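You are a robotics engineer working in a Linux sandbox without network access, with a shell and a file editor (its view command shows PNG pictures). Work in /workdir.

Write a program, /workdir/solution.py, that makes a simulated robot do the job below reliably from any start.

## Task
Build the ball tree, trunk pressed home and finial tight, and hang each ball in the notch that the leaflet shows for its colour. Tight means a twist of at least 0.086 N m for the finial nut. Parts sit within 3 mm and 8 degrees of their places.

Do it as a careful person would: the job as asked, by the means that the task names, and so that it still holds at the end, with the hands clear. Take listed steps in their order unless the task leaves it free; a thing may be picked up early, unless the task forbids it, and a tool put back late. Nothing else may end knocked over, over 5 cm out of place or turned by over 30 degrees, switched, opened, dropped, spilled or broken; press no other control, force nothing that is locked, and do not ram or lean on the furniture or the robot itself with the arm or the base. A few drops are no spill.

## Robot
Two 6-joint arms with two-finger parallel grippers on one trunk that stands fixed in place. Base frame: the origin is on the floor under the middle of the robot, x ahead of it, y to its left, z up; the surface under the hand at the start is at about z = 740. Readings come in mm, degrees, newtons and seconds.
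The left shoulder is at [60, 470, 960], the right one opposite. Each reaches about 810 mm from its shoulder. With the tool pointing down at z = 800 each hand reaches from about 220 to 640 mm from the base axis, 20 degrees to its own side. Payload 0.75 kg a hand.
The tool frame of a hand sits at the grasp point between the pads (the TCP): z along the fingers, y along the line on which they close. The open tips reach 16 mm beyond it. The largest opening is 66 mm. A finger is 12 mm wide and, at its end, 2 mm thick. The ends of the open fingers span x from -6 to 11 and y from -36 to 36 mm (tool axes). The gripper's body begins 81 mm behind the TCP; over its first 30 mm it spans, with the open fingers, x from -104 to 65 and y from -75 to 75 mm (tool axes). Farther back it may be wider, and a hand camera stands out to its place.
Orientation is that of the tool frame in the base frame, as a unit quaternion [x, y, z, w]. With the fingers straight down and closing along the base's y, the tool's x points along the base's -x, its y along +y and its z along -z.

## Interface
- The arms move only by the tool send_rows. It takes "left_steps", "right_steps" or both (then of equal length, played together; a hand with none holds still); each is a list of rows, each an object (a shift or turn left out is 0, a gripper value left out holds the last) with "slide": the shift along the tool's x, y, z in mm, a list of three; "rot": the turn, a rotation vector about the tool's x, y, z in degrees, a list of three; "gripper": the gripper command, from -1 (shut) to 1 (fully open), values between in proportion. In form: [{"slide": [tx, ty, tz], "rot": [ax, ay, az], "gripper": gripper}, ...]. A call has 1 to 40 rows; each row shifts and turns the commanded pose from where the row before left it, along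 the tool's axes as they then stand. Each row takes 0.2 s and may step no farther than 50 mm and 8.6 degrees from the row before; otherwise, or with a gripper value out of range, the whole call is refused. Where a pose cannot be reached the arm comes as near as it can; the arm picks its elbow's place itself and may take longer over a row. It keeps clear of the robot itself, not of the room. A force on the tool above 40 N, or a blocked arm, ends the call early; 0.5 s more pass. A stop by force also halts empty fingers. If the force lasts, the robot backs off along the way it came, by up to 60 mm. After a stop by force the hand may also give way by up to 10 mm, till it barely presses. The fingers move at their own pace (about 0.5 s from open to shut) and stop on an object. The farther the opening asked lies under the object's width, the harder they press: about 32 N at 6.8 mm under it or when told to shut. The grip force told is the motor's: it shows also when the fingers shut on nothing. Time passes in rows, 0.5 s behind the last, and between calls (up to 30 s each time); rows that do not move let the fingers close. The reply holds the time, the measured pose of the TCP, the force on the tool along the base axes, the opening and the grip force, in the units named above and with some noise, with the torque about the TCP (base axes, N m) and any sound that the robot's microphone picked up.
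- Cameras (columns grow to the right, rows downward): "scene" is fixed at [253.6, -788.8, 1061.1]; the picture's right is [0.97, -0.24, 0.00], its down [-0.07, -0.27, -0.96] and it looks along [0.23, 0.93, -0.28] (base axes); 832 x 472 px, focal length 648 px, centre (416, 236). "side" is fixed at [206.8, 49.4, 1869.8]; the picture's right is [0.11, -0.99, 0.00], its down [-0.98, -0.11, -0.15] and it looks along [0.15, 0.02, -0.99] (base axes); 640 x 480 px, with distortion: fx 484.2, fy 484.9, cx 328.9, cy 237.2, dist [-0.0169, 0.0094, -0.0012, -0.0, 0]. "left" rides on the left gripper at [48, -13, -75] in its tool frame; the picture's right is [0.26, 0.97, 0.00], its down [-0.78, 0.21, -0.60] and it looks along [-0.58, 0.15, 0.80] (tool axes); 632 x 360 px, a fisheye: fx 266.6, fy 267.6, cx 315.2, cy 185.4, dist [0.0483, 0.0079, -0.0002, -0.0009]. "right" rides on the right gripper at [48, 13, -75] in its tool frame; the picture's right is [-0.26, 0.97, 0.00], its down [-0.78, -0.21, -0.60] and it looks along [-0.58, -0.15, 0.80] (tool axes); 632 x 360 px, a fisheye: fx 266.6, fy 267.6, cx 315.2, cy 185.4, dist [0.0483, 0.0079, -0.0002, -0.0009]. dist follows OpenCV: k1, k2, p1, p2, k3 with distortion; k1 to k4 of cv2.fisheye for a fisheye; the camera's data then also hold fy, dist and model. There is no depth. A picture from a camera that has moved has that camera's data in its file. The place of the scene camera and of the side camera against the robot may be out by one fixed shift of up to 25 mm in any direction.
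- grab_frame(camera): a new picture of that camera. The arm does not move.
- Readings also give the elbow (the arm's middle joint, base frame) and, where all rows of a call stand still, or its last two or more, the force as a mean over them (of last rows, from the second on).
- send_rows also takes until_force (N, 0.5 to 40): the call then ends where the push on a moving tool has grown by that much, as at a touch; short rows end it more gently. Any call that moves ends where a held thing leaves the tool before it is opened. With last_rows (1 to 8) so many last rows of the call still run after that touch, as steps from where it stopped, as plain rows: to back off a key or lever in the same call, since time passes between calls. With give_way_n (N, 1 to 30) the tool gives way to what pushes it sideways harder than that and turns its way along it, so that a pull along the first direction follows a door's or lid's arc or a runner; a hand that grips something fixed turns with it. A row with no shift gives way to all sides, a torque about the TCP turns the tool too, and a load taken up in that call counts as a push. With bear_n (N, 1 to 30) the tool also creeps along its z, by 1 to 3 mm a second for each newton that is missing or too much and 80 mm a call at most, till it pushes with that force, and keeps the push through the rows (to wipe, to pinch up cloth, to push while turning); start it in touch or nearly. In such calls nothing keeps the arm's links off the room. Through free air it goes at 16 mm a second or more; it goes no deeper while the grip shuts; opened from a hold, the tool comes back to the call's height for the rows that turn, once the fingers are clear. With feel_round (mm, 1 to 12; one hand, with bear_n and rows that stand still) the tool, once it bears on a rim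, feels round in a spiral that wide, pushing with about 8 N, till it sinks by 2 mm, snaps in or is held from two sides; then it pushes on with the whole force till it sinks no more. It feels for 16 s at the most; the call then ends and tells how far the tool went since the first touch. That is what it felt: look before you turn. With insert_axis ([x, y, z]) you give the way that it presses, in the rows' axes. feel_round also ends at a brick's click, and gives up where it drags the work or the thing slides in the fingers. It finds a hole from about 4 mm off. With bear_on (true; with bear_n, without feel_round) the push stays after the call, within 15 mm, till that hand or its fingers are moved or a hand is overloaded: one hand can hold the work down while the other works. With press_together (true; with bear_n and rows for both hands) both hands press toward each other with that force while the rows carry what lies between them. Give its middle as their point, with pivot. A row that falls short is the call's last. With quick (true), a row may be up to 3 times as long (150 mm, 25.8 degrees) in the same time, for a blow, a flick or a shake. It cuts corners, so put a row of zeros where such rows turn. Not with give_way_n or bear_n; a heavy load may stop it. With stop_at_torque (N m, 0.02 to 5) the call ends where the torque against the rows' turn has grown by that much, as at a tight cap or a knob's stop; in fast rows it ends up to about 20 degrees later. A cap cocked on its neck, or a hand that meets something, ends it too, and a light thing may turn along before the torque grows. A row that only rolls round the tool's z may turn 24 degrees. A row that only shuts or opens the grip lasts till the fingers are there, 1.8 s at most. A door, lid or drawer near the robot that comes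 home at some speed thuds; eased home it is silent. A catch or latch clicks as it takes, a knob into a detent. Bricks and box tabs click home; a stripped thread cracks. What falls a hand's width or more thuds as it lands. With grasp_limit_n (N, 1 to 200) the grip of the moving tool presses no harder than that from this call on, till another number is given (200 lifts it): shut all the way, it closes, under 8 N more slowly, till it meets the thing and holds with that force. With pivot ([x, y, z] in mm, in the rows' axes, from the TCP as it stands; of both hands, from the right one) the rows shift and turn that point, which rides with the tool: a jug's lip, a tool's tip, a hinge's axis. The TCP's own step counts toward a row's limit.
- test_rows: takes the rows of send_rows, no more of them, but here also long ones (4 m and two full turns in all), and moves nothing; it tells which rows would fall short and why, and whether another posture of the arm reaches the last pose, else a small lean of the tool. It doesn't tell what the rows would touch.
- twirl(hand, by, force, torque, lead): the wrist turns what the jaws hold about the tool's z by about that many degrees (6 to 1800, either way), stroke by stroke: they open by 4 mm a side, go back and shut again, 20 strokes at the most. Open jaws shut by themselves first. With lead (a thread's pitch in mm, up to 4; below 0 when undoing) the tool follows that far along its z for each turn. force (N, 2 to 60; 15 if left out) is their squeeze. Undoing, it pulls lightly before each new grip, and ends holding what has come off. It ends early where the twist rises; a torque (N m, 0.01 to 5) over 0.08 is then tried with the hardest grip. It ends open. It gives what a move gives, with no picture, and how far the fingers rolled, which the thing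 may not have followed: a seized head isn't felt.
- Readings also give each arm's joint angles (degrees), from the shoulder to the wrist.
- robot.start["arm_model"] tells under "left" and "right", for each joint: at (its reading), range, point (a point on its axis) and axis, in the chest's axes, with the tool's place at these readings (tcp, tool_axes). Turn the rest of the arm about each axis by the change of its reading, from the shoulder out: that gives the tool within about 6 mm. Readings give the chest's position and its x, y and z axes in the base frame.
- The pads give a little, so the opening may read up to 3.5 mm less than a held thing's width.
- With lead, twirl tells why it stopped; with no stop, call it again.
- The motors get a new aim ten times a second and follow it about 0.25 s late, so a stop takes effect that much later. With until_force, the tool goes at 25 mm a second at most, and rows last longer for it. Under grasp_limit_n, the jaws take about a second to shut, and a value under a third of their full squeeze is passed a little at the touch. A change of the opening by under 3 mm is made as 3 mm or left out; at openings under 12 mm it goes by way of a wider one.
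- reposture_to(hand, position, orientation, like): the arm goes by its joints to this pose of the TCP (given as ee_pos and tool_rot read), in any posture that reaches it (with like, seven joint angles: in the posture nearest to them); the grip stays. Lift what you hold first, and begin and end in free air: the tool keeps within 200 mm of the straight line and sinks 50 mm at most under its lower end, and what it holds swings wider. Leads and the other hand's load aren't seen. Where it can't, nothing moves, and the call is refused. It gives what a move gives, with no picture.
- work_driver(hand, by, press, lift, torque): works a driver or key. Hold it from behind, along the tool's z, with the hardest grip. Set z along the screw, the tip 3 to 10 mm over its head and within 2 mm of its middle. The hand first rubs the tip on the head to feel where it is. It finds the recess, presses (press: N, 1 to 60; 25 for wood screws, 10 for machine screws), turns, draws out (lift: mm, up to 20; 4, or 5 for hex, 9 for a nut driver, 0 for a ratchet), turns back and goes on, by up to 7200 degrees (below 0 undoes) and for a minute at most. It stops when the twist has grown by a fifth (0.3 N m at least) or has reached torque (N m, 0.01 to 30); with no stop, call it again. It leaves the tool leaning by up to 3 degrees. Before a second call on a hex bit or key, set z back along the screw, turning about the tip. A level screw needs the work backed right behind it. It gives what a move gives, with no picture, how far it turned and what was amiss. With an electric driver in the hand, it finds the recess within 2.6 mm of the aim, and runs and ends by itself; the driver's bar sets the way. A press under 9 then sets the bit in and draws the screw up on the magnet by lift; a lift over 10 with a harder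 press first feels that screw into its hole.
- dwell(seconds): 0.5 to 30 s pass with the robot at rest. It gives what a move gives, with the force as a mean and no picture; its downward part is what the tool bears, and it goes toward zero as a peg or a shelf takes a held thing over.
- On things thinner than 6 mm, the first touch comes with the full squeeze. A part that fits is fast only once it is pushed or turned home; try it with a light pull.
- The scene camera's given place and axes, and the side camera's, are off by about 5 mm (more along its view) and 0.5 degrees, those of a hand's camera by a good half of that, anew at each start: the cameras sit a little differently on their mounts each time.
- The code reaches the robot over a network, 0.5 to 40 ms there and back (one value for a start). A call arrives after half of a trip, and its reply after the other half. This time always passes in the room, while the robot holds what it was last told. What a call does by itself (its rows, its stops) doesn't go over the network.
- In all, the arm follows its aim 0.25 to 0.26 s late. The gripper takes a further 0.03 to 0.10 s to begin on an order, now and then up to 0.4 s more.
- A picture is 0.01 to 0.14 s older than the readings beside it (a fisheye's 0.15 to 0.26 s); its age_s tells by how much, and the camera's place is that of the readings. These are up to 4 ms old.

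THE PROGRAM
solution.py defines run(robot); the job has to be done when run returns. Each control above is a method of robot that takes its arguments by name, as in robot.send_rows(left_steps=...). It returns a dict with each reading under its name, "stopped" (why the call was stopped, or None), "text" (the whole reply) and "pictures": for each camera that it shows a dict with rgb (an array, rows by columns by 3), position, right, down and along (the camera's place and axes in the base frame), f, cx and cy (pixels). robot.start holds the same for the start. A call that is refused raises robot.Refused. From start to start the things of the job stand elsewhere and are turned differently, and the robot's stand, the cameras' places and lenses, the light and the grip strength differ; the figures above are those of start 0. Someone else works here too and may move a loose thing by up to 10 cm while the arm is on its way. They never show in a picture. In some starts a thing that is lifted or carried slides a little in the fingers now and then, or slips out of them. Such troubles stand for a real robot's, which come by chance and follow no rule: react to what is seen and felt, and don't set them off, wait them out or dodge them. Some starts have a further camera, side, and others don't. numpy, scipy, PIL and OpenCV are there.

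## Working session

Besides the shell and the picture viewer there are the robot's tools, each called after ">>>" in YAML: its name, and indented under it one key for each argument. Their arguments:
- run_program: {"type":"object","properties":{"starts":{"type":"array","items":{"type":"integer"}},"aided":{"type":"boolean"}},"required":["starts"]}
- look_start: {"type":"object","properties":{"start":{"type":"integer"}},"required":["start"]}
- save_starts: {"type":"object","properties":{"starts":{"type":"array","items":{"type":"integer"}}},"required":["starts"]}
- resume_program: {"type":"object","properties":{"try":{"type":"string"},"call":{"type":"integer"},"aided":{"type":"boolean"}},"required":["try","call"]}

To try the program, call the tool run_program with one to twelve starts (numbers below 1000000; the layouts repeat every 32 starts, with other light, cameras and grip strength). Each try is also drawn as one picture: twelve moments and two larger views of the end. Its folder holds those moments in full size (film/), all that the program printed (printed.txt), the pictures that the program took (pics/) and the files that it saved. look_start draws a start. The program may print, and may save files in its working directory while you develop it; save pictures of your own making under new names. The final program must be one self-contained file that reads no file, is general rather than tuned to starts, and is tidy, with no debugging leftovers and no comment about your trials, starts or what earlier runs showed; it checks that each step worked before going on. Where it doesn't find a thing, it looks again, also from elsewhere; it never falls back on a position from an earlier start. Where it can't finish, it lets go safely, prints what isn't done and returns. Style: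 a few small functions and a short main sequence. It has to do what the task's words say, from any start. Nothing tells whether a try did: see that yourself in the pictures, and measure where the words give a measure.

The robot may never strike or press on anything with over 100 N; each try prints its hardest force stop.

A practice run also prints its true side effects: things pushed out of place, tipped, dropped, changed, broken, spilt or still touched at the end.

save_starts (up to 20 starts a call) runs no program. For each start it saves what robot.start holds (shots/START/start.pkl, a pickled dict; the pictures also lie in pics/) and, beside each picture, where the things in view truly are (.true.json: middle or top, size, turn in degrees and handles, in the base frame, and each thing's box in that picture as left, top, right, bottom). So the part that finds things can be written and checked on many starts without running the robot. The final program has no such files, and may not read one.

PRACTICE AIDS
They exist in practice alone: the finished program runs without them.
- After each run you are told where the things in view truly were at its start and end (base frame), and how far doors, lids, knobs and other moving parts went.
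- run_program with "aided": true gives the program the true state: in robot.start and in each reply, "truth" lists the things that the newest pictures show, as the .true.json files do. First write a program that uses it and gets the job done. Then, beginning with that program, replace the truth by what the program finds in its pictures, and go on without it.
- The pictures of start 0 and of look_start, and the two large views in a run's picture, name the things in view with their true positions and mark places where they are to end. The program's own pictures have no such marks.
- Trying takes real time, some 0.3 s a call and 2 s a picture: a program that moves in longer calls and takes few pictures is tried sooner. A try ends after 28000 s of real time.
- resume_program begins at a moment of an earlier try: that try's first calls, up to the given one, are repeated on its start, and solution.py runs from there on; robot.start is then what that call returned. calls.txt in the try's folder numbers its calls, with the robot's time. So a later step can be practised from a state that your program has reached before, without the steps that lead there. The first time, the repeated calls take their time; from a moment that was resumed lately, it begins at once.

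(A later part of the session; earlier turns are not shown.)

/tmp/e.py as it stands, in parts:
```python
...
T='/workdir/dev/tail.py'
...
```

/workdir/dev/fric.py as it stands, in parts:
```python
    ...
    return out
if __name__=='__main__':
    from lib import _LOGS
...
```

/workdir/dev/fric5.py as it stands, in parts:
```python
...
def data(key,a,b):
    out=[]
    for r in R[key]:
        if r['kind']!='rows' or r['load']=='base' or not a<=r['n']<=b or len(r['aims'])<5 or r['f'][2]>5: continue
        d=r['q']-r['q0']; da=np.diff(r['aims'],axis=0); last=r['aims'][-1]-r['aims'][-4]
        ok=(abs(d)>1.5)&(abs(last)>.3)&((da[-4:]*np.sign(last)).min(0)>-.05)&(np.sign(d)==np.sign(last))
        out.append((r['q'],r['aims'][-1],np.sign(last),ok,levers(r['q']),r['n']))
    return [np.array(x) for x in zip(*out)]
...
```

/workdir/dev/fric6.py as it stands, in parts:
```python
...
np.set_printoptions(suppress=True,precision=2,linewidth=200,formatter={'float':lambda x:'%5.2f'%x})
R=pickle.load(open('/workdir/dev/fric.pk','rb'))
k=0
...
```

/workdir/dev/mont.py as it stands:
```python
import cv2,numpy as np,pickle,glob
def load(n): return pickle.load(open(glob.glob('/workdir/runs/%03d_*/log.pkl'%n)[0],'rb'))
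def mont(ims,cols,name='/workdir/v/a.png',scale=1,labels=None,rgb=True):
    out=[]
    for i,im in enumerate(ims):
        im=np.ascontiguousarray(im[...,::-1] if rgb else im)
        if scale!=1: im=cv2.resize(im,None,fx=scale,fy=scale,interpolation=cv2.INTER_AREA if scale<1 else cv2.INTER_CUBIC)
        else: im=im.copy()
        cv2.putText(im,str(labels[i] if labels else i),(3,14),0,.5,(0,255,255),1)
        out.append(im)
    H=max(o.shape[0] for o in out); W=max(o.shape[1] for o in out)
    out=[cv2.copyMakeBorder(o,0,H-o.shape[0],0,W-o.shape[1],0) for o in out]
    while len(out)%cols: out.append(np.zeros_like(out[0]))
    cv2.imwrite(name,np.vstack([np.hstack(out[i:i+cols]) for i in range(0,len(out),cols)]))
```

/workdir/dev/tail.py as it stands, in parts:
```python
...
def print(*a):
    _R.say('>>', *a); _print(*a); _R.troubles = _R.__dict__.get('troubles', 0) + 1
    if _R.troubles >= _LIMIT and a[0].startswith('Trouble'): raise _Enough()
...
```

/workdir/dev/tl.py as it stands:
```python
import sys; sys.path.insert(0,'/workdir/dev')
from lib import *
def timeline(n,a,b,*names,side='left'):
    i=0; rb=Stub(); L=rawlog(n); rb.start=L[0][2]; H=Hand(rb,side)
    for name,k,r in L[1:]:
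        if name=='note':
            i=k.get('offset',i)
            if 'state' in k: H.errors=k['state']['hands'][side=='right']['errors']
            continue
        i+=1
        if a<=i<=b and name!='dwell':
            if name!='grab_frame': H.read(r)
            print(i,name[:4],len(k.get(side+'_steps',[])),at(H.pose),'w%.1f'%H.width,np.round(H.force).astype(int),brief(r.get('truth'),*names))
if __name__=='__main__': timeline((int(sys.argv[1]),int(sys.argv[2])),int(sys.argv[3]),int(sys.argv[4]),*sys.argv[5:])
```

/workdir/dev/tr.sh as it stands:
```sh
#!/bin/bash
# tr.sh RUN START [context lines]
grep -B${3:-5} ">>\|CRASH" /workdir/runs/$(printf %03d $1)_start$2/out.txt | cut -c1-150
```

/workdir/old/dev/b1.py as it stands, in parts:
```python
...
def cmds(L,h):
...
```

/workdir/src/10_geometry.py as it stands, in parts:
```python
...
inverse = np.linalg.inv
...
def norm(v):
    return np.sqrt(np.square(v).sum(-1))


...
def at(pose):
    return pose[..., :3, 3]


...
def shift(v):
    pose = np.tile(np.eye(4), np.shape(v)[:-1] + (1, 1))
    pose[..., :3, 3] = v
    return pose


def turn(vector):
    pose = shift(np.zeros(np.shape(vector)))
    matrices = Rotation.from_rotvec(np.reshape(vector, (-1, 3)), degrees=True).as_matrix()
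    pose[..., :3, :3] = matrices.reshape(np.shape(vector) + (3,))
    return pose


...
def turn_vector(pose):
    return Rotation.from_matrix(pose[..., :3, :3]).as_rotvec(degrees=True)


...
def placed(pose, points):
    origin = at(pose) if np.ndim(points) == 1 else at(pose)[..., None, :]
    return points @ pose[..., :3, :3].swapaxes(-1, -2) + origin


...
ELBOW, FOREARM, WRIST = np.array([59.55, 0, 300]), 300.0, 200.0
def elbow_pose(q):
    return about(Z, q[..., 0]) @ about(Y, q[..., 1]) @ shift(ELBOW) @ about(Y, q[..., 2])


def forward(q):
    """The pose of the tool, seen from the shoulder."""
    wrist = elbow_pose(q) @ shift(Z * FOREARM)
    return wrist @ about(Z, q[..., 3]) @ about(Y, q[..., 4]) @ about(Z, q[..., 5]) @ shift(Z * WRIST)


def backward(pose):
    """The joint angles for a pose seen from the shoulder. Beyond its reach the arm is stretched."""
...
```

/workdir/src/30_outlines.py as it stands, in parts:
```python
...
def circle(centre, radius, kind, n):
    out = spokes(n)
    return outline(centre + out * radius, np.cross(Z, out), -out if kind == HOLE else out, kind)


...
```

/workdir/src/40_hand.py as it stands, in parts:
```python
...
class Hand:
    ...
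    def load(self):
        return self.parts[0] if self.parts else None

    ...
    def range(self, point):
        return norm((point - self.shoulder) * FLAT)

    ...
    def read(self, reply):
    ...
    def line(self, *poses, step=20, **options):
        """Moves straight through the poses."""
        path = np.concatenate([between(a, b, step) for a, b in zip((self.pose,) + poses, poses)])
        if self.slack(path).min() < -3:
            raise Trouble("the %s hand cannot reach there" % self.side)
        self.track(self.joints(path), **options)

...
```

```bash
cd /workdir; cat > dev/fric7.py <<'E'
import sys; sys.path.insert(0,'/workdir/dev')
from lib import *
np.set_printoptions(suppress=True,precision=2,linewidth=200,formatter={'float':lambda x:'%5.2f'%x})
exec(open('dev/fric5.py').read().split("for key,a,b in")[0].split("np.set_print")[1].split('\n',1)[1])
sets=[((4,'left'),145,2000),((18,'left'),0,1114),((27,'left'),0,2000),((9,'left'),0,2000),((0,'left'),0,670),((21,'left'),0,140),((27,'right'),0,2000),((9,'right'),0,2000),((4,'right'),0,2000)]
D=[data(*s) for s in sets]; C=[forward(d[1]) for d in D]
def res(p):
    out=[]
    for i,(q,aim,s,ok,G,n) in enumerate(D):
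        E=shift(p[30+6*i:33+6*i])@turn(p[33+6*i:36+6*i]); g=G@np.array([p[18],p[19],.35])
        out.append(((q-backward(E@C[i]))+s*(p[:6]+p[6:12]*abs(g))+p[12:18]*g))
    return out
ok=np.concatenate([d[3] for d in D]); p0=np.zeros(30+6*len(D)); p0[18:20]=.35,.5
f=least_squares(lambda p:np.r_[np.concatenate(res(p))[ok],.01*(p-p0)],p0,loss='soft_l1',f_scale=.2); p=f.x
print('f0',p[:6],'f1',p[6:12],'k',p[12:18],'w',p[18:20])
for r,d,s,E in zip(res(p),D,sets,p[30:].reshape(-1,6)): print(s,np.array([1.48*np.median(abs(r[d[3][:,j],j])) for j in range(6)]),E)
r=np.concatenate(res(p)); q=np.concatenate([d[0] for d in D]); both=ok[:,2]&ok[:,4]; print(np.corrcoef(r[both,2],r[both,4])[0,1])
ims=[]
for j in (1,2,4):
  for k in range(6):
    im=np.full((200,250,3),255,np.uint8); cv2.line(im,(0,100),(300,100),(0,0,0)); x=(q[:,k]-q[:,k].min())/np.ptp(q[:,k])*240+5
    S=np.concatenate([d[2] for d in D])
    for a,b,s in zip(x[ok[:,j]],r[ok[:,j],j],S[ok[:,j],j]): cv2.circle(im,(int(a),int(100-50*b)),1,(255,0,0) if s>0 else (0,0,255),-1)
    ims.append(im)
mont(ims,6,labels=['r%d q%d'%(j,k) for j in (1,2,4) for k in range(6)])
E
python3 dev/fric7.py
```

```text
f0 [ 0.27  0.31  0.23  0.08  0.10  0.34] f1 [ 0.00  0.08  0.10  0.03 -0.32  0.00] k [-0.00  0.27  0.17  3.01  2.68  0.00] w [ 2.12  1.89]
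((4, 'left'), 145, 2000) [ 0.15  0.23  0.53  0.23  0.58  0.30] [ 2.14 -0.86  0.70 -0.63 -1.26  0.15]
((18, 'left'), 0, 1114) [ 0.20  0.25  0.44  0.16  0.29  0.27] [ 2.56 -2.52 -0.82 -0.59 -0.90  0.11]
((27, 'left'), 0, 2000) [ 0.21  0.43  0.70  0.15  0.65  0.44] [ 1.51 -3.96 -1.69 -0.57 -1.22  0.29]
((9, 'left'), 0, 2000) [ 0.20  0.29  0.39  0.20  0.35  0.27] [-0.79  0.71 -2.02 -1.24 -0.92 -0.03]
((0, 'left'), 0, 670) [ 0.20  0.14  0.37  0.15  0.33  0.27] [ 1.73  0.50 -0.54  0.84 -0.97  0.17]
((21, 'left'), 0, 140) [ 0.11  0.25  0.22  0.14  0.16  0.23] [ 0.67 -2.91 -1.71 -1.15 -0.95 -0.05]
((27, 'right'), 0, 2000) [ 0.19  0.19  0.32  0.15  0.29  0.19] [ 0.43  1.99 -1.44  1.22 -0.83  0.06]
((9, 'right'), 0, 2000) [ 0.32  0.25  0.38  0.15  0.31  0.27] [ 1.43  0.94 -0.74  0.56 -0.92  0.09]
((4, 'right'), 0, 2000) [ 0.15  0.11  0.29  0.17  0.18  0.23] [ 0.44  0.49 -1.70  1.02 -0.69  0.15]
-0.8382637487691831
```

View /workdir/v/a.png

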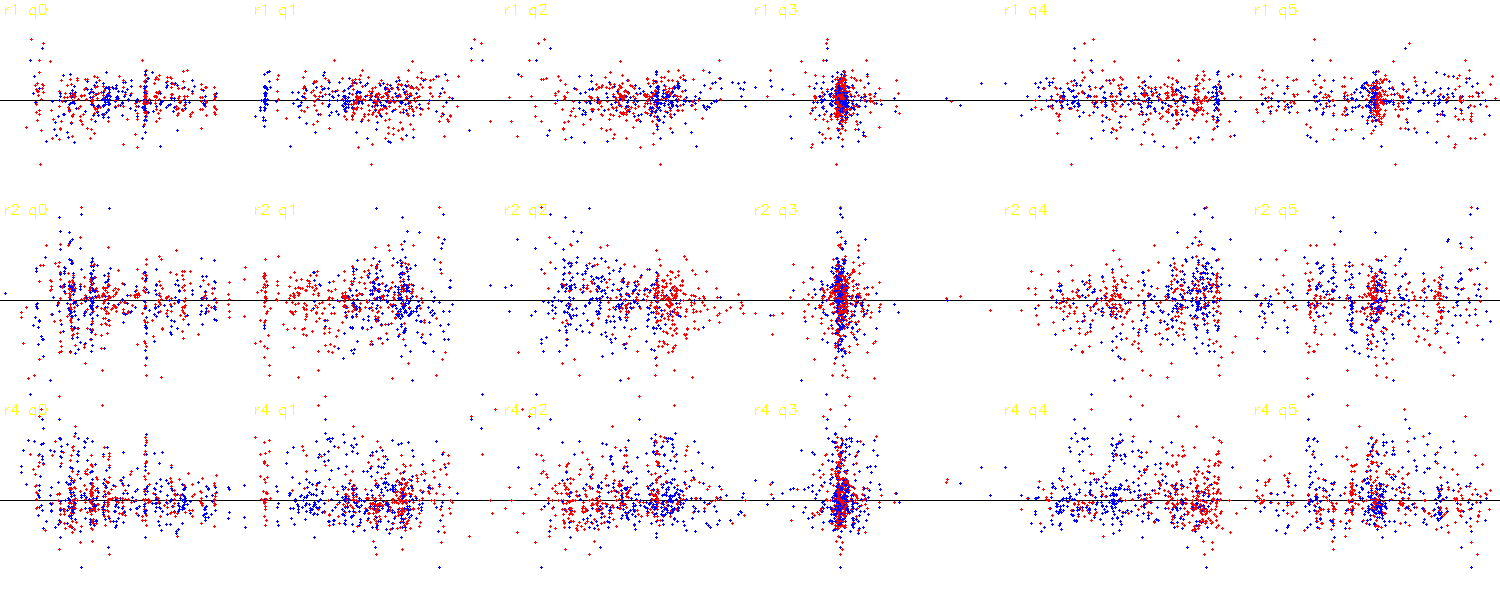

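```bash
cd /workdir; cat > dev/fric8.py <<'E'
import sys; sys.path.insert(0,'/workdir/dev')
from lib import *
np.set_printoptions(suppress=True,precision=1,linewidth=200,formatter={'float':lambda x:'%4.1f'%x})
R=pickle.load(open('/workdir/dev/fric.pk','rb'))
def pull(q):
    r=np.radians(q); b=r[1]+r[2]; up=np.sin(r[1]+.196); fore=np.sin(b); hand=np.sin(b)*np.cos(r[4])+np.cos(b)*np.sin(r[4])*np.cos(r[3])
    return up,fore,hand,-np.sin(b)*np.sin(r[4])*np.sin(r[3]),np.sin(b)*np.cos(r[4])*np.cos(r[3])+np.cos(b)*np.sin(r[4])
def model(q,P):
    up,fore,hand,roll,pitch=pull(q); s=4.4*up+2.24*fore+.23*hand; e=2.24*fore+.23*hand
    if not P.get('grav',1): return np.zeros(6),np.array([.3,.62,.42,.1,.1,.25])
    return np.array([0,.15*s,.17*e,.65*roll,.62*pitch,0]),np.array([.27,.3+.08*abs(s),.23+.1*abs(e),.08,.08,.33])
def replay(key,a,b,P):
    E=np.eye(4); sag=np.zeros(6); out=[]; P0=np.diag([5,5,5,1,1,1,.3,.3,.3,.2,.2,.2])**2; C=P0.copy(); last=None
    for r in R[key]:
        if r['kind']!='rows': continue
        if last is None or abs(r['aims'][0]-last).max()>1e-3: E=np.eye(4); C=P0.copy()
        last=r['aims'][-1]; cmds=E@forward(r['aims'][1:]); A=backward(cmds); q=r['q0']; s,F=model(A[-1],P)
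        for aim in A: q=np.clip(q,aim+s+sag-F,aim+s+sag+F)
        err=r['q']-q; move=abs(r['aims'][-1]-r['aims'][0]).max(); turned=norm(turn_vector(inverse(forward(r['aims'][0]))@forward(r['aims'][-1])))
        free=r['load']!='base' and r['f'][2]<4 and move>.01 and not(25<r['w']<27 and r['load']=='') and not (r['w']<12 and r['load']=='')
        if not free: continue
        kind='travel' if move>25 else 'line' if turned>.01 else 'nudge'
        out.append((kind,norm(at(forward(r['q']))-at(forward(q))),r['q'][2]<60))
        e=np.clip(err,-1.5,1.5)
        if P['v']==0: sag=sag+P['g']*e
        elif P['v']==1: E=forward(A[-1]+P['g']*e)@inverse(forward(r['aims'][-1]))
        else:
            c=cmds[-1]; T=shift(at(c)); d=np.r_[shift(.1*np.eye(3)),turn(.1*np.eye(3))]
            J=((backward(d@c)-A[-1])/.1).T; H=np.c_[J,np.eye(6)]
            G=np.eye(6); G[:3,3:]=np.radians(np.cross(at(c),np.eye(3)).T)
            n=min(move/25,1); Q=np.zeros((12,12)); Q[:6,:6]=G@np.diag(np.r_[[P['qp']]*3,[P['qr']]*3]**2)@G.T*(.1+n); Q[6:,6:]=np.eye(6)*P['qs']**2*(.1+n)
            k=1-P['dec']*n; sag=sag*k; C[6:]*=k; C[:,6:]*=k; C=C+Q
            act=(abs(q-r['q0'])>.02)|(abs(err)>.15); Rn=np.diag(np.where(act,P['r'],30.)**2)+P.get('rc',0)**2*(J@G)[:,3:]@(J@G)[:,3:].T
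            K=C@H.T@inverse(H@C@H.T+Rn); x=K@err; C=C-K@H@C; E=shift(x[:3])@turn(x[3:6])@E; sag=sag+x[6:]
    return out
def test(P):
    out=sum([replay((s,'left'),0,9999,P) for s in (4,18,27,9,0)],[]); line=''
    for kind in ('travel','line','nudge'):
        e=np.array([o[1] for o in out if o[0]==kind]); far=[o[1] for o in out if o[0]==kind and o[2]]; line+=' %s %s far %s'%(kind,np.percentile(e,[50,90,99]),np.percentile(far,[50,90]))
    print(line,P)
if __name__=='__main__':
  for P in [dict(v=0,g=.6,grav=0),dict(v=0,g=.6),dict(v=1,g=.6),dict(v=1,g=.3),dict(v=2,qp=.3,qr=.05,qs=.15,dec=.5,r=.2),dict(v=2,qp=.5,qr=.05,qs=.05,dec=.5,r=.15,rc=.3)]: test(P)
E
python3 dev/fric8.py
```

```text
 travel [ 3.2  8.2 13.9] far [ 4.8 12.0] line [ 1.9  4.4 10.4] far [ 2.0  4.7] nudge [ 1.0  2.2  4.0] far [ 1.2  2.6] {'v': 0, 'g': 0.6, 'grav': 0}
 travel [ 3.1  7.7 12.8] far [ 4.4 10.4] line [ 1.8  4.0 10.3] far [ 2.0  4.1] nudge [ 1.1  2.2  4.0] far [ 1.2  2.6] {'v': 0, 'g': 0.6}
 travel [ 1.9  3.8  7.4] far [ 2.1  4.7] line [ 1.6  3.2  6.0] far [ 1.8  3.6] nudge [ 1.0  2.1  3.6] far [ 1.2  2.5] {'v': 1, 'g': 0.6}
 travel [ 1.8  3.6  6.8] far [ 2.1  4.5] line [ 1.6  3.1  5.4] far [ 1.7  3.2] nudge [ 1.2  2.4  3.8] far [ 1.3  2.8] {'v': 1, 'g': 0.3}
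 travel [ 1.9  3.8  6.8] far [ 2.4  4.5] line [ 1.6  3.0  6.4] far [ 1.8  3.3] nudge [ 1.2  2.3  3.8] far [ 1.3  2.7] {'v': 2, 'qp': 0.3, 'qr': 0.05, 'qs': 0.15, 'dec': 0.5, 'r': 0.2}
 travel [ 1.8  3.5  6.4] far [ 2.0  4.4] line [ 1.4  2.8  5.2] far [ 1.4  2.8] nudge [ 1.3  2.4  4.0] far [ 1.5  2.9] {'v': 2, 'qp': 0.5, 'qr': 0.05, 'qs': 0.05, 'dec': 0.5, 'r': 0.15, 'rc': 0.3}
```

```bash
cd /workdir; cat > dev/fric9.py <<'E'
import sys; sys.path.insert(0,'/workdir/dev')
import fric8
from fric8 import *
def weight(q):
    tool=forward(q); return 2.15*at(elbow_pose(q))[...,2]+1.9*placed(tool,-Z*WRIST)[...,2]+.35*at(tool)[...,2]
def model(q,P):
    pull=(weight(q)-weight(q+np.eye(6)*.1))/np.radians(.1)/300
    return pull*np.array([0,P.get('k',.27),.17,3,2.7,0])*P.get('grav',1),(np.array([.27,.31,.23,.08,.08,.34])+abs(pull)*[0,.08,.1,0,0,0])*P.get('f',1)
fric8.model=model
for P in [dict(v=1,g=.5),dict(v=1,g=.5,k=.15),dict(v=1,g=.5,grav=0),dict(v=1,g=.5,f=.85),dict(v=1,g=.5,f=1.15)]: test(P)
E
python3 dev/fric9.py; for s in 4 21 27; do n=$(grep -m1 "SOUND snap" runs/031_start$s/out.txt | sed 's/\[\([0-9]*\).*/\1/'); python3 dev/tl.py 31 $s $((n-1)) $((n+2)) "tree trunk" "base" | cut -c1-160; done
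```

```text
 travel [ 1.8  3.6  6.6] far [ 2.3  4.1] line [ 1.5  3.2  6.3] far [ 1.8  3.4] nudge [ 1.1  2.2  3.5] far [ 1.2  2.5] {'v': 1, 'g': 0.5}
 travel [ 1.9  3.8  7.1] far [ 2.2  4.5] line [ 1.5  3.2  5.9] far [ 1.8  3.5] nudge [ 1.1  2.2  3.5] far [ 1.2  2.6] {'v': 1, 'g': 0.5, 'k': 0.15}
 travel [ 2.7  5.6 13.6] far [ 3.5  8.8] line [ 1.6  3.5  7.4] far [ 2.0  3.7] nudge [ 1.1  2.2  3.8] far [ 1.3  2.7] {'v': 1, 'g': 0.5, 'grav': 0}
 travel [ 1.9  3.5  6.6] far [ 2.4  3.9] line [ 1.9  3.8  6.7] far [ 2.1  4.1] nudge [ 1.3  2.5  3.9] far [ 1.5  2.7] {'v': 1, 'g': 0.5, 'f': 0.85}
 travel [ 2.0  3.9  6.7] far [ 2.3  4.8] line [ 1.6  3.3  6.8] far [ 1.7  3.7] nudge [ 1.0  2.1  3.6] far [ 1.1  2.4] {'v': 1, 'g': 0.5, 'f': 1.15}
142 send 3 [517.  317.3 908.1] w8.9 [2 0 4] tree base [509 309 754] y-49 t0; tree trunk [509 309 859] y-139 t0
143 send 40 [520.2 317.4 891.6] w8.9 [-2  0  0] tree base [509 309 754] y-49 t0; tree trunk [511 308 858] y-139 t1
144 send 10 [512.3 320.1 903.7] w8.9 [ -1   0 -13] tree base [496 311 766] y-49 t3; tree trunk [502 311 870] y-139 t3
145 send 3 [516.  318.7 913.9] w8.9 [ -2   2 -13] tree base [500 309 777] y-49 t3; tree trunk [505 310 880] y-139 t3
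150 send 3 [498.4  61.8 910. ] w9.1 [-5  5  0] tree base [494  63 754] y160 t0; tree trunk [494  63 859] y-110 t0
151 send 40 [508.   57.  893.8] w9.3 [-1  1 18] tree base [494  63 754] y160 t0; tree trunk [499  60 858] y-110 t3
152 send 12 [497.7  65.1 905.4] w9.1 [ 0  0 -4] tree base [476  75 772] y160 t6; tree trunk [486  69 875] y-110 t6
153 send 3 [498.5  64.3 917.3] w9.1 [ -7   6 -13] tree base [477  74 784] y160 t6; tree trunk [487  69 887] y-110 t6
182 send 3 [528.2 191.3 912.3] w9.0 [-6  3  1] tree base [532 188 754] y11 t0; tree trunk [532 187 859] y-168 t0
183 send 40 [536.1 190.1 893. ] w9.3 [-3  3 23] tree base [532 188 754] y11 t0; tree trunk [535 186 858] y-169 t2
184 send 12 [525.9 193.4 913.5] w9.0 [-7  5 -6] tree base [520 190 774] y11 t2; tree trunk [525 189 878] y-168 t2
185 send 1 [526.8 191.  919.8] w9.0 [-10   7 -12] tree base [522 187 780] y11 t2; tree trunk [526 186 884] y-168 t2
```

```bash
cd /workdir; for s in 4 9 18 0 27; do grep "twists" runs/031_start$s/out.txt | tail -2 | cut -c1-150; done; grep -c "PRESS_HOME" runs/0[23]*/out.txt | grep -v ":0" | wc -l;  grep -l "snap" runs/0[23]*/out.txt | wc -l; dev/tr.sh 31 9 9 | cut -c1-140 | tail -42
```

```text
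[1029 1202s]    twists 133 2 6 5 7 5 4 9 9 4 8 4 8 4 10 8 8 7 5 8 [ 0.9 -1.   0.3] true-5-5-1 y-66 t0
[1041 1221s]    twists 140 11 13 20 18 31 23 42 [-1.4  2.6  4.9] true+2-0-1 y-145 t0
[1087 1414s]    twists 133 5 4 10 8 9 10 9 10 6 2 6 7 8 5 7 9 5 5 6 [ 0.3 -1.6  0.1] true-5+2-1 y-85 t0
[1100 1434s]    twists 141 6 12 15 18 28 12 37 54 [0.9 2.6 7.4] true+12+6-2 y176 t0
[1517 1814s]    twists 133 8 5 9 9 11 10 6 6 4 9 7 10 9 7 8 5 9 9 5 [-4.7  1.3  0.5] true+2-1-0 y128 t0
[1532 1835s]    twists 142 8 11 12 19 26 15 32 26 27 [ 3.3 -1.4 -0.3] true+0-1-1 y46 t0
[1140 1526s]    twists 133 6 6 6 9 10 4 9 2 8 4 4 5 6 9 7 6 7 12 5 [-4.1 -0.5  2.4] true-5-5+1 y-147 t0
[1154 1547s]    twists 140 5 9 19 18 32 21 28 [-0.4 -0.3  0.9] true-5-5+1 y142 t0
[983 1247s]    twists 133 6 6 4 7 6 8 10 9 9 8 7 10 7 5 8 8 5 8 9 [0.4 0.2 0.4] true-1-5-1 y120 t0
[996 1267s]    twists 140 9 7 11 17 27 30 26 [-0.8  1.8  3.9] true+5-1-1 y35 t0
12
12
[133 249s]    sink [0.3 0.  0.2] n2 [ 4.4 -3.3  0.1]
[141 267s]    sight base 0.68/0.9 0.90/0.8 [ 0.1 -0.1  1. ] 1.0deg 
[141 267s]    entry 0.58 [ 0.  -0.1  0.4]
[141 267s]   examined trunk true-2+2-2 y-65 t0
[141 267s] PRESS_HOME  cpu27
[144 272s]    sight base 0.69/0.9 0.92/0.8 [ 0.2  0.2 -0.9] 2.1deg 
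[152 287s] SOUND snap
[164 298s]    sink [-0.7 -0.4 -0. ] n5 [ 1.2 -1.6 -8.4]
[165 300s] >> Trouble: the trunk is still loose.
--
[218 379s]    locate arm 0.94 [293.6 173.7 747.1] x83 z(-127>0)
[218 379s]   examined arm true-3-1-0 y-97 t0
[218 379s]  PICK arm left HUB_GRIPS cost9 lean0>0 to base [450. 175. 871.] x-135 z(0>0)
[222 392s]    sight arm 0.95/0.9 0.96/0.9 [-0.2  0.5 -0.9] 1.4deg 
[229 399s]    load 0.83 max0.84/16 [-0.3  0.4  0.2] 1.6deg w25.1 true-2-1+1 y-97 t0
[229 399s]   picked true-2-1+1 y-97 t0
[229 399s]  PUT arm left HUB_GRIPS cost8 lean1>1 to base [450. 175. 871.] x45 z(0>0)
[236 408s]    load 0.75 max0.75/16 [ 0.1 -0.2  0. ] 0.4deg w25.1 true-1+1-0 y-135 t1
[236 408s]    sight base 0.16/0.5 0.09/0.3 0.18/0.5 [0. 0. 0.] 0.0deg FAILED
[236 408s] >> Trouble: the base is not where it was.
--
[958 1253s]    twists 38 8 9 8 5 8 9 9 5 8 5 5 11 8 9 6 6 5 8 10 [ 1.  -1.8 -0.2] true-2+2-2 y-3 t0
[983 1284s]    twists 57 7 9 8 4 4 7 5 9 8 7 1 3 10 3 5 8 4 0 5 [ 3.4 -3.2 -0.2] true-2+2-2 y51 t0
[1008 1316s]    twists 76 6 5 7 3 9 8 8 8 6 5 7 8 5 3 7 6 10 8 4 [-2.9  2.7  1.1] true-1+1-2 y109 t0
[1033 1347s]    twists 95 11 7 11 8 8 8 10 10 8 3 7 8 9 4 10 9 10 7 6 [ 0.8 -1.6 -0.1] true-4+3-2 y163 t0
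[1060 1380s]    twists 114 11 9 7 5 10 6 7 6 8 7 9 6 7 9 5 5 4 8 7 [-4.2  2.9 -0.2] true-3+1-1 y-140 t0
[1087 1414s]    twists 133 5 4 10 8 9 10 9 10 6 2 6 7 8 5 7 9 5 5 6 [ 0.3 -1.6  0.1] true-5+2-1 y-85 t0
[1100 1434s]    twists 141 6 12 15 18 28 12 37 54 [0.9 2.6 7.4] true+12+6-2 y176 t0
[1102 1437s] MOVE_TREE  cpu76
[1108 1451s]    sight base 0.14/0.9 0.14/0.7 0.22/1.0 0.08/0.9 0.12/0.8 [ 0.  0. -2.] 0.7deg FAILED
[1108 1451s] >> Trouble: the base is not where it was.
--
[1198 1637s]  PICK red ball right RING_GRIPS cost56 lean23>21 to table [270.  40. 809.] x150 z(0>0)
[1201 1645s]    sight red ball 0.79/1.0 0.79/1.0 [ 1.2  1.6 -1.4] 1.2deg 
[1211 1655s]    load 0.80 max0.80/16 [ 1.  -0.3 -1.4] 1.0deg w29.9 true-1+3-3 y78 t1
[1211 1655s]   picked true-1+3-3 y78 t1
[1211 1655s]  PUT red ball right RING_GRIPS cost47 lean22>22 to table [300.  40. 809.] x105 z(0>0)
[1219 1667s]    load 0.74 max0.76/16 [-0.3  0.2  0.1] 0.6deg w29.9 true+0+1+0 y106 t2
[1231 1678s]    load 0.71 max0.78/16 [ 0.3 -0.   0.4] 0.8deg w29.9 true-1+1+1 y107 t1
[1240 1687s]    sink [ 1.2 -0.5 -0.4] n5 [-0.8  1.4  2.3]
[1249 1707s]    locate red ball 0.37 [297.4 -14.4 779.3] x9 z(-81>91)
[1249 1707s] >> Trouble: the red ball is not where it was.
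```

```bash
cd /workdir; sed -n 30,156p src/30_outlines.py
```

```text
    return outline(centre + out * radius, np.cross(Z, out), -out if kind == HOLE else out, kind)


def square_hole(z, half):
    return np.concatenate([segment(Z * z + half * (a - b), Z * z + half * (a + b), -a, HOLE, 1.2)
                           for a, b in ((X, Y), (Y, X), (-X, Y), (-Y, X))])


def box(low, high, eye, step):
    corners = np.array([low, high], float)
    seen = np.array([eye < corners[0], eye > corners[1]])
    rows = [np.zeros((0, 10))]
    for k, u, v in itertools.product(range(3), (0, 1), (0, 1)):
        i, j = (k + 1) % 3, (k + 2) % 3
        if seen[u, i] != seen[v, j]:
            ends, out = corners.copy(), np.zeros(3)
            ends[:, i], ends[:, j], out[i], out[j] = corners[u, i], corners[v, j], 2 * u - 1, 2 * v - 1
            rows.append(segment(*ends, out, WOOD, step))
    return np.concatenate(rows)


def lathe(profile, eye, kind=WOOD, n=48, step=2):
    """The silhouette of a convex turned shape; its profile lists (radius, height) from the bottom up."""
    rz = np.array([(0, profile[0][1]), *profile, (0, profile[-1][1])], float)
    normal = unit(np.diff(rz, axis=0)[:, ::-1] * [1, -1])
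    out, rows = spokes(n), []
    seen = normal[:, :1] * (out @ eye - rz[:-1, :1]) + normal[:, 1:] * (eye[2] - rz[:-1, 1:]) > 0
    for i in range(1, len(rz) - 1):
        rim, mean = out[seen[i - 1] != seen[i]], normal[i - 1] + normal[i]
        rows.append(outline(rim * rz[i, 0] + Z * rz[i, 1], np.cross(Z, rim), rim * mean[0] + Z * mean[1], kind))
        c = (rz[i, 0] - normal[i, 1] * (eye[2] - rz[i, 1]) / (normal[i, 0] + 1e-9)) / (norm(eye[:2]) + 1e-9)
        for sign in (-1, 1) if abs(c) < 1 and i < len(rz) - 2 else ():
            e = axis(about(Z, heading(eye) + sign * np.degrees(np.arccos(c))), 0)
            ends = np.outer(rz[i:i + 2, 0], e) + np.outer(rz[i:i + 2, 1], Z)
            rows.append(segment(*ends, e * normal[i, 0] + Z * normal[i, 1], kind, step))
    return np.concatenate(rows)


def sphere(centre, radius, eye, n=48):
    axes, k = frame(eye - centre, [.3, .9, .1]), min(radius / norm(eye - centre), .99)
    out, sight = placed(axes, spokes(n)), axis(axes, 2)
    return outline(centre + radius * (out * np.sqrt(1 - k * k) + sight * k), np.cross(sight, out), out, ANY)


def behind_sphere(points, centre, radius, eye):
    way = unit(points - eye)
    along = way @ (centre - eye)
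    return (norm(eye + way * along[:, None] - centre) < radius) & (along < norm(points - eye))


def base_outline(eye):
    """Origin: the mouth of the socket."""
    return np.concatenate([lathe([(70, -24), (70, -3), (67, 0)], eye, n=96), square_hole(0, 7.2)])


def board_outline(eye):
    """Origin: the middle of the top."""
    return np.concatenate([box([-135, -66, -BOARD_HIGH], [135, 66, 0], eye, 6)]
                          + [circle(hole, 10.8, HOLE, 16) for hole in BOARD_HOLES])


def block_outline(eye):
    """Origin: the middle of the top."""
    return box([-45, -45, -BLOCK_HIGH], [45, 45, 0], eye, 3)


def trunk_outline(eye):
    """Origin: the shoulder above the tenon."""
    collar, top = circle(Z * COLLAR, 12, ANY, 32), SHANK_TOP - 1.6
    rows = [lathe([(12, 0), (12, COLLAR)], eye, ANY, 32, 6), collar[collar[:, :2] @ eye[:2] > 144],
            lathe([(2.9, SHANK_TOP), (2.9, STUD_TOP)], eye, ANY, n=12)]
    for a, b in zip(spokes(4), np.roll(spokes(4), 1, 0)):
        if max(a @ eye, b @ eye) > 5:
            rows.append(segment(5 * (a + b) + Z * 135, 5 * (a + b) + Z * top, a + b, BY_FINGER, 3))
            rows.append(segment(5 * (a + b) + Z * COLLAR, 5 * (a + b) + Z * 135, a + b, ANY, 5))
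        if a @ eye > 5:
            rows += [segment(half * (a - b) + Z * z, half * (a + b) + Z * z, Z, BY_FINGER, 1)
                     for half, z in ((5, top), (3.5, SHANK_TOP))]
    return np.concatenate(rows)


def arm_outline(eye):
    """Origin: the middle of the hub. The bar runs along x."""
    rows = [box([-13, -13, -7], [13, 13, 7], eye, 1.5), square_hole(7 * np.sign(eye[2]), 5.5)]
    for sign, (a, b) in itertools.product((-1, 1), ((20, 62), (78, 114), (130, 140))):
        piece = box([min(sign * a, sign * b), -3, -7], [max(sign * a, sign * b), 3, 5], eye, 4)
        rows.append(piece[(abs(piece[:, 3]) > .5) | (abs(piece[:, 0]) > 139)])
    return np.concatenate(rows)


def bead_outline(eye):
    """Origin: the middle."""
    ball, top = sphere(0 * Z, 20.3, eye), BEAD_HIGH / 2 * np.sign(eye[2])
    face = [circle(Z * top, 12.5, WOOD, 32), square_hole(top, 5.5)] if abs(eye[2]) > 25 else []
    return np.concatenate([ball[abs(ball[:, 2]) < BEAD_HIGH / 2]] + face)


def nut_outline(eye):
    """Origin: the middle. The tip points along z."""
    return lathe([(r, z - 14) for r, z in NUT_PROFILE], eye)


def ring_outline(eye):
    """Origin: the middle of the ring, whose axis is x. The ball lies along -z."""
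    out = np.roll(spokes(32), 1, axis=1)
    out = out[out[:, 2] > -.9]
    tangent, rows = np.cross(X, out), []
    across = unit(np.cross(tangent, out * RING - eye))
    for way in (across, -across):
        radius = np.where((way * out).sum(1) > 0, RING, RING_BORE)
        rows.append(outline(out * radius[:, None] + X * 2.2 * np.sign(way[:, :1]), tangent, way, BRASS))
    rows = np.concatenate(rows)
    return rows[~behind_sphere(rows[:, :3], -Z * RING_UP, BALL + 1, eye)]


def ball_outline(eye):
    return np.concatenate([ring_outline(eye), sphere(-Z * RING_UP, BALL, eye)])


def fingertips_outline(_):
    """Origin: the TCP of the open hand."""
    rows = []
    for side in (-1, 1):
        a, b, c, d = np.array([[-1.55, 33, 17.4], [8.9, 33, 17.4], [-12.1, 35.7, -14.6], [15, 48.1, -14.6]]) * [1, side, 1]
        rows += [segment(a, c, Y * side + .3 * X, HOLE, 2.4), segment(b, d, -Y * side - X, HOLE, 2.6),
                 segment(a, b, -Z, HOLE, 1.3)]
    return np.concatenate(rows)
```

```bash
cd /workdir; python3 dev/tl.py 31 9 1232 1246 "red ball" | cut -c1-10,40-200 | head -1; python3 - <<'E'
import sys; sys.path.insert(0,'/workdir/dev')
from tl import *
timeline((31,9),1232,1246,'red ball',side='right')
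E
grep -h "to table" runs/031_start*/out.txt | grep PUT | grep -v "PUT base" | cut -c1-120;  dev/tr.sh 31 0 4 | cut -c1-140 | tail -12; sed -n 218,228p runs/031_start27/out.txt >/dev/null; grep -A12 "1159 1563s" runs/031_start27/out.txt | cut -c1-130;  grep -A4 "1214 1659s\|1405 2000s" runs/031_start27/out.txt | cut -c1-130
```

```text
1232 send 0 [0 1 0] red ball [ 358 -244  761] y-113 t92; red ball [298  40 786] y108 t1
1232 send 2 [296.3  40.5 819.4] w29.9 [ 3  7 -2] red ball [ 358 -244  761] y-113 t92; red ball [298  40 786] y108 t1
1233 send 2 [296.8  41.6 823. ] w29.9 [-2 -1 -1] red ball [ 358 -244  761] y-113 t92; red ball [299  41 790] y108 t1
1234 send 1 [297.7  41.3 823.2] w29.9 [-1  0 -2] red ball [ 358 -244  761] y-113 t92; red ball [300  40 790] y108 t1
1235 send 2 [297.   42.4 824.3] w29.9 [ 0 -3 -1] red ball [ 358 -244  761] y-113 t92; red ball [299  41 791] y108 t1
1236 send 3 [298.   42.7 823.2] w29.9 [ 2  5 -1] red ball [ 358 -244  761] y-113 t92; red ball [300  42 790] y108 t1
1237 send 2 [297.7  42.2 821.9] w29.9 [2 4 0] red ball [ 358 -244  761] y-113 t92; red ball [300  42 789] y108 t1
1238 send 2 [297.3  42.1 820.3] w29.9 [2 3 0] red ball [ 358 -244  761] y-113 t92; red ball [300  41 787] y108 t1
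1239 send 2 [296.8  41.9 818.2] w29.9 [2 2 1] red ball [ 358 -244  761] y-113 t92; red ball [299  41 785] y108 t1
1240 send 3 [298.1  40.5 815.1] w29.9 [-1  1  2] red ball [ 358 -244  761] y-113 t92; red ball [300  40 782] y108 t1
1241 send 3 [297.   38.9 812.6] w46.0 [0 0 0] red ball [ 358 -244  761] y-113 t92; red ball [294  36 782] y108 t10
1242 send 6 [288.8  21.7 851.1] w46.0 [ 2  6 -2] red ball [ 358 -244  761] y-113 t92; red ball [284 -15 758] y-178 t102
1243 send 22 [ 314.  -515.3 1090.4] w46.0 [5 0 2] red ball [ 358 -244  761] y-113 t92; red ball [284 -15 758] y-178 t102
1244 send 0 [ 313.5 -515.5 1089.9] w46.0 [4 0 2] red ball [ 358 -244  761] y-113 t92; red ball [284 -15 758] y-178 t102
1246 grab 0 [ 313.5 -515.5 1089.9] w46.0 [4 0 2] red ball [ 358 -244  761] y-113 t92; red ball [284 -15 758] y-178 t102
[795 1064s]  PUT finial left NUT_GRIPS cost6 lean3>4 to table [405.  235.  755.5] x13 z(-167>96)
[831 1111s]  PUT finial left NUT_GRIPS cost41 lean44>37 to table [450. 550. 754.] x45 z(45>16)
[879 1198s]  PUT finial left NUT_GRIPS cost5 lean6>8 to table [420. 640. 754.] x15 z(0>0)
[1070 1174s]  PUT finial left NUT_GRIPS cost17 lean13>7 to table [360.  460.  754.5] x98 z(-78>95)
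[1114 1228s]  PUT finial left NUT_GRIPS cost43 lean44>37 to table [360. 730. 754.] x180 z(180>16)
[1213 1413s]  PUT finial left NUT_GRIPS cost31 lean22>22 to table [360.  460.  753.1] x100 z(-80>98)
[1260 1491s]  PUT finial left NUT_GRIPS cost44 lean44>36 to table [330. 760. 754.] x105 z(105>16)
[679 864s]  PUT finial left NUT_GRIPS cost7 lean1>1 to table [405.  685.  754.4] x-31 z(150>97)
[715 915s]  PUT finial left NUT_GRIPS cost50 lean37>44 to table [420. 640. 754.] x-45 z(-45>16)
[762 888s]  PUT finial left NUT_GRIPS cost60 lean30>51 to table [330. 760. 754.] x135 z(135>16)
[822 1089s]  PUT finial left NUT_GRIPS cost63 lean30>50 to table [450. 610. 754.] x120 z(120>16)
[1211 1655s]  PUT red ball right RING_GRIPS cost47 lean22>22 to table [300.  40. 809.] x105 z(0>0)
[670 916s]    load 0.46 max0.46/16 [-3.1  1.7 -0.2] 1.9deg w8.8 true-5-4+0 y138 t1
[670 916s]   picked true-5-4+0 y138 t1
[670 916s]  PUT base left SHANK_TOP_GRIPS cost48 lean6>7 to table [540. 415. 768.] x50 z(0>0)
[671 920s] STOP stopped in row 9 (left hand): the force on the tool passed its limit at 40 N (the readings are from after the stop); the com
[671 920s] >> Trouble: the left hand stopped: stopped in row 9 (left hand): the force on the tool passed its limit at 40 N (the readings are
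--
[1184 1596s]    load 0.31 max0.31/71 [-1.1  0.5  0.4] 0.3deg w39.1 true-4-3+0 y148 t1
[1191 1609s]    load 0.31 max0.31/71 [ 1.2 -0.3 -0.1] 0.3deg w39.1 true-4-3-0 y148 t1
[1202 1625s]    sink [ 3.4 -0.2  2.7] n8 [8.7 1.2 0.5]
[1204 1629s] BRING red ball cpu111
[1204 1629s] >> Trouble: the right hand gets no view of it.
[1205 1630s] >> Trouble: the right hand gets no view of it.
[1159 1563s]    sink [-0.2  0.1 -0.5] n5 [-5.2  3.7  0.3]
[1167 1579s]    sight base 0.47/0.8 0.82/0.9 [0.8 0.5 0.1] 0.1deg 
[1167 1579s]    entry 0.48 [1.5 0.3 1.5]
[1167 1579s]   examined red ball true+1-5-1 y57 t5
[1167 1579s] BRING red ball cpu100
[1174 1595s]    locate red ball 0.63 [ 284.5 -168.7  811.4] x18 z(-50>1)
[1174 1595s]   examined red ball true+1-1-2 y18 t0
[1174 1595s]  PICK red ball left RING_GRIPS cost49 lean30>31 to arm [527.3 453.1 860.1] x50 z(179>1)
[1179 1614s]    sight red ball 0.64/1.0 0.63/1.0 [-0.2  4.  -1.2] 1.6deg 
[1192 1627s]    load 0.66 max0.69/16 [-0.2  0.1  0.1] 1.1deg w30.2 true+2-4-1 y19 t3
[1192 1627s]   picked true+2-4-1 y19 t3
[1192 1627s]  PUT red ball left RING_GRIPS cost23 lean30>32 to arm [527.3 453.1 860.1] x50 z(179>1)
[1201 1645s]    load 0.59 max0.63/16 [-0.1 -0.2 -0. ] 0.5deg w30.2 true+1-5+1 y50 t1
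[1214 1659s]    sink [ 1.4 -0.8  0.5] n5 [3.5 0.9 0.9]
[1222 1672s]    sight base 0.45/0.8 0.72/0.6 [ 0.7 -0.4  0. ] 0.4deg 
[1222 1672s]    entry 0.50 [0.3 0.2 1.2]
[1222 1672s]   examined red ball true+1-5-1 y49 t5
[1222 1672s] BRING blue ball cpu103
--
[1405 2000s]    sink [ 0.3 -0.5 -1.2] n4 [ 0.9 -0.7  2. ]
[1413 2014s]    sight base 0.54/0.9 0.70/1.0 [0.2 0.5 0. ] 0.1deg 
[1413 2014s]    entry 0.52 [ 0.1 -0.   0.7]
[1413 2014s]   examined blue ball true+1-5-1 y140 t2
[1413 2014s] BRING blue ball cpu122
```

```bash
cd /workdir; sed -n 4,46p runs/031_start18/out.txt | cut -c1-125;  python3 dev/tl.py 31 18 136 175 "tree base" | cut -c1-100 | awk 'NR%3==0'
```

```text
[84 188s] BRING trunk cpu23
[90 199s]    sight block 0.77/1.0 0.90/0.9 [-0.8  0.1 -0.3] 0.7deg 
[90 199s]   examined trunk true+1-2+0 y-92 t0
[90 199s]  PICK trunk left SHANK_GRIPS cost10 lean0>0 to base [534.2 296.  769.2] x-41 z(119>0)
[93 206s]    sight trunk 0.76/1.0 0.94/1.0 [ 0.1  0.2 -0.6] 0.2deg 
[100 213s]    load 0.66 max0.66/16 [ 0.   0.2 -1.1] 0.5deg w9.0 true+1-2-1 y-92 t0
[100 213s]   picked true+1-2-1 y-92 t0
[100 213s]  PUT trunk left SHANK_GRIPS cost4 lean0>0 to base [534.2 296.  769.2] x49 z(119>0)
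[107 221s]    load 0.52 max0.58/16 [ 0.8  0.1 -0.6] 0.3deg w9.0 true+4-1-5 y-130 t0
[107 221s]    sight base 1.00/0.5 1.00/0.5 [ 0.3  0.2 -0.7] 0.4deg 
[112 225s]    load 0.52 max0.56/16 [-0.1 -0.1  0. ] 0.1deg w9.0 true+3-0-4 y-130 t0
[112 225s]    sight base 1.00/0.4 1.00/0.4 [-0.1 -0.3 -0.3] 0.3deg 
[119 231s]    sink [-0.  -0.3  0. ] n5 [ 5.  -0.9  0.1]
[124 235s]    sink [ 1.1 -0.4  1.9] n5 [ 5.3 -2.2  7.5]
[132 246s]    sight base 0.71/0.9 0.92/0.8 [-0.1 -0.2  2.2] 0.9deg 
[132 246s]    entry 0.61 [-0.  -0.1  0.2]
[132 246s]   examined trunk true+4-1-2 y-131 t0
[132 246s] PRESS_HOME  cpu25
[135 252s]    sight base 0.59/0.9 0.92/0.8 [ 0.   0.1 -1.9] 0.6deg 
[139 264s] SOUND snap
[146 271s] MOVE_TREE  cpu25
[146 271s]  PUT base left PRESS_GRIPS cost136 lean1>0 to table [510. 265. 768.] x5 z(0>0)
[154 279s]    load 0.23 max0.55/16 [  4.8   0.3 -17. ] 8.6deg w9.0 true+4-1+0 y96 t1
[163 287s]    load 0.52 max0.56/16 [-0.   0.1 -1.1] 0.2deg w9.0 true+3-1-1 y87 t1
[171 294s]    sink [-0.  -0.9  4.1] n7 [-11.2   2.8  -1. ]
[173 297s] BRING arm cpu26
[179 310s]    locate arm 0.92 [402.5 452.3 747. ] x175 z(-115>0)
[179 310s]   examined arm true+2-2-0 y-5 t0
[179 310s]  PICK arm left HUB_GRIPS cost13 lean0>0 to base [510. 265. 871.] x-175 z(0>0)
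[182 317s]    sight arm 0.96/0.9 0.96/0.9 [ 0.7 -0.1 -1. ] 0.6deg 
[190 325s]    load 0.85 max0.85/16 [-0.5  0.4 -0.2] 0.2deg w25.2 true+1-2+1 y-5 t0
[190 325s]   picked true+1-2+1 y-5 t0
[190 325s]  PUT arm left HUB_GRIPS cost8 lean1>1 to base [510. 265. 871.] x-175 z(0>0)
[198 337s]    load 0.66 max0.66/16 [ 0.  -0.2  0.2] 0.1deg w25.2 true+2-1+1 y6 t1
[198 337s]    sight base 0.38/0.5 1.00/0.4 [ 0.1 -0.4  0.4] 0.7deg 
[206 343s]    load 0.66 max0.66/16 [0.3 0.1 0.2] 0.1deg w25.1 true+3-2+1 y5 t0
[206 343s]    sight base 0.36/0.5 0.97/0.4 [ 0.3 -0.1  0.1] 1.5deg 
[224 357s]    sink [-0.   0.4  7.9] n17 [-3.3  2.9 16. ]
[224 357s]    CAUGHT true+2-2+2 y5 t0 true+1+0-0 y177 t0
[228 360s]    load 0.64 max0.64/16 [-0.2 -0.1  0. ] 0.1deg w25.1 true+2-1+1 y5 t2
[228 360s]    sight base 0.37/0.4 1.00/0.4 [-0.3  0.1 -0.4] 2.2deg 
[246 375s]    sink [ 0.7 -0.5  7.3] n16 [ 7.8 -3.9  8.5]
[246 375s]    CAUGHT true+2-2+1 y6 t3 true+3-2-0 y177 t0
138 send 3 [536.5 298.5 909.7] w9.0 [ 1 -1  3] tree base [537 295 754] y140 t0
141 send 2 [536.2 300.  916.7] w9.0 [ -5   2 -12] tree base [531 295 779] y140 t2
144 send 1 [536.6 299.3 915.1] w9.0 [  7  -2 -10] tree base [533 294 777] y140 t2
148 send 2 [510.8 264.7 925.5] w9.0 [  2   0 -13] tree base [507 265 787] y96 t1
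151 send 1 [511.5 264.6 927.6] w9.0 [  8  -4 -11] tree base [509 264 789] y96 t1
155 send 4 [518.7 266.3 920.4] w9.0 [ -7   3 -10] tree base [517 264 782] y87 t1
158 send 1 [516.2 265.6 912.9] w9.0 [ -8   3 -11] tree base [514 264 775] y87 t1
161 send 1 [517.6 265.7 901.5] w9.0 [ 5 -2 -7] tree base [515 264 763] y87 t1
165 send 2 [518.2 265.1 898.2] w9.0 [ 2 -2 -8] tree base [514 263 760] y87 t1
168 send 1 [516.8 265.9 893.4] w9.0 [ 3 -3  2] tree base [513 264 755] y87 t1
171 send 1 [517.6 265.4 893.2] w9.0 [-11   3  -1] tree base [513 264 755] y87 t1
174 send 32 [436.4 428.7 832.9] w66.0 [ 2 -1  2] tree base [513 264 754] y87 t0
```

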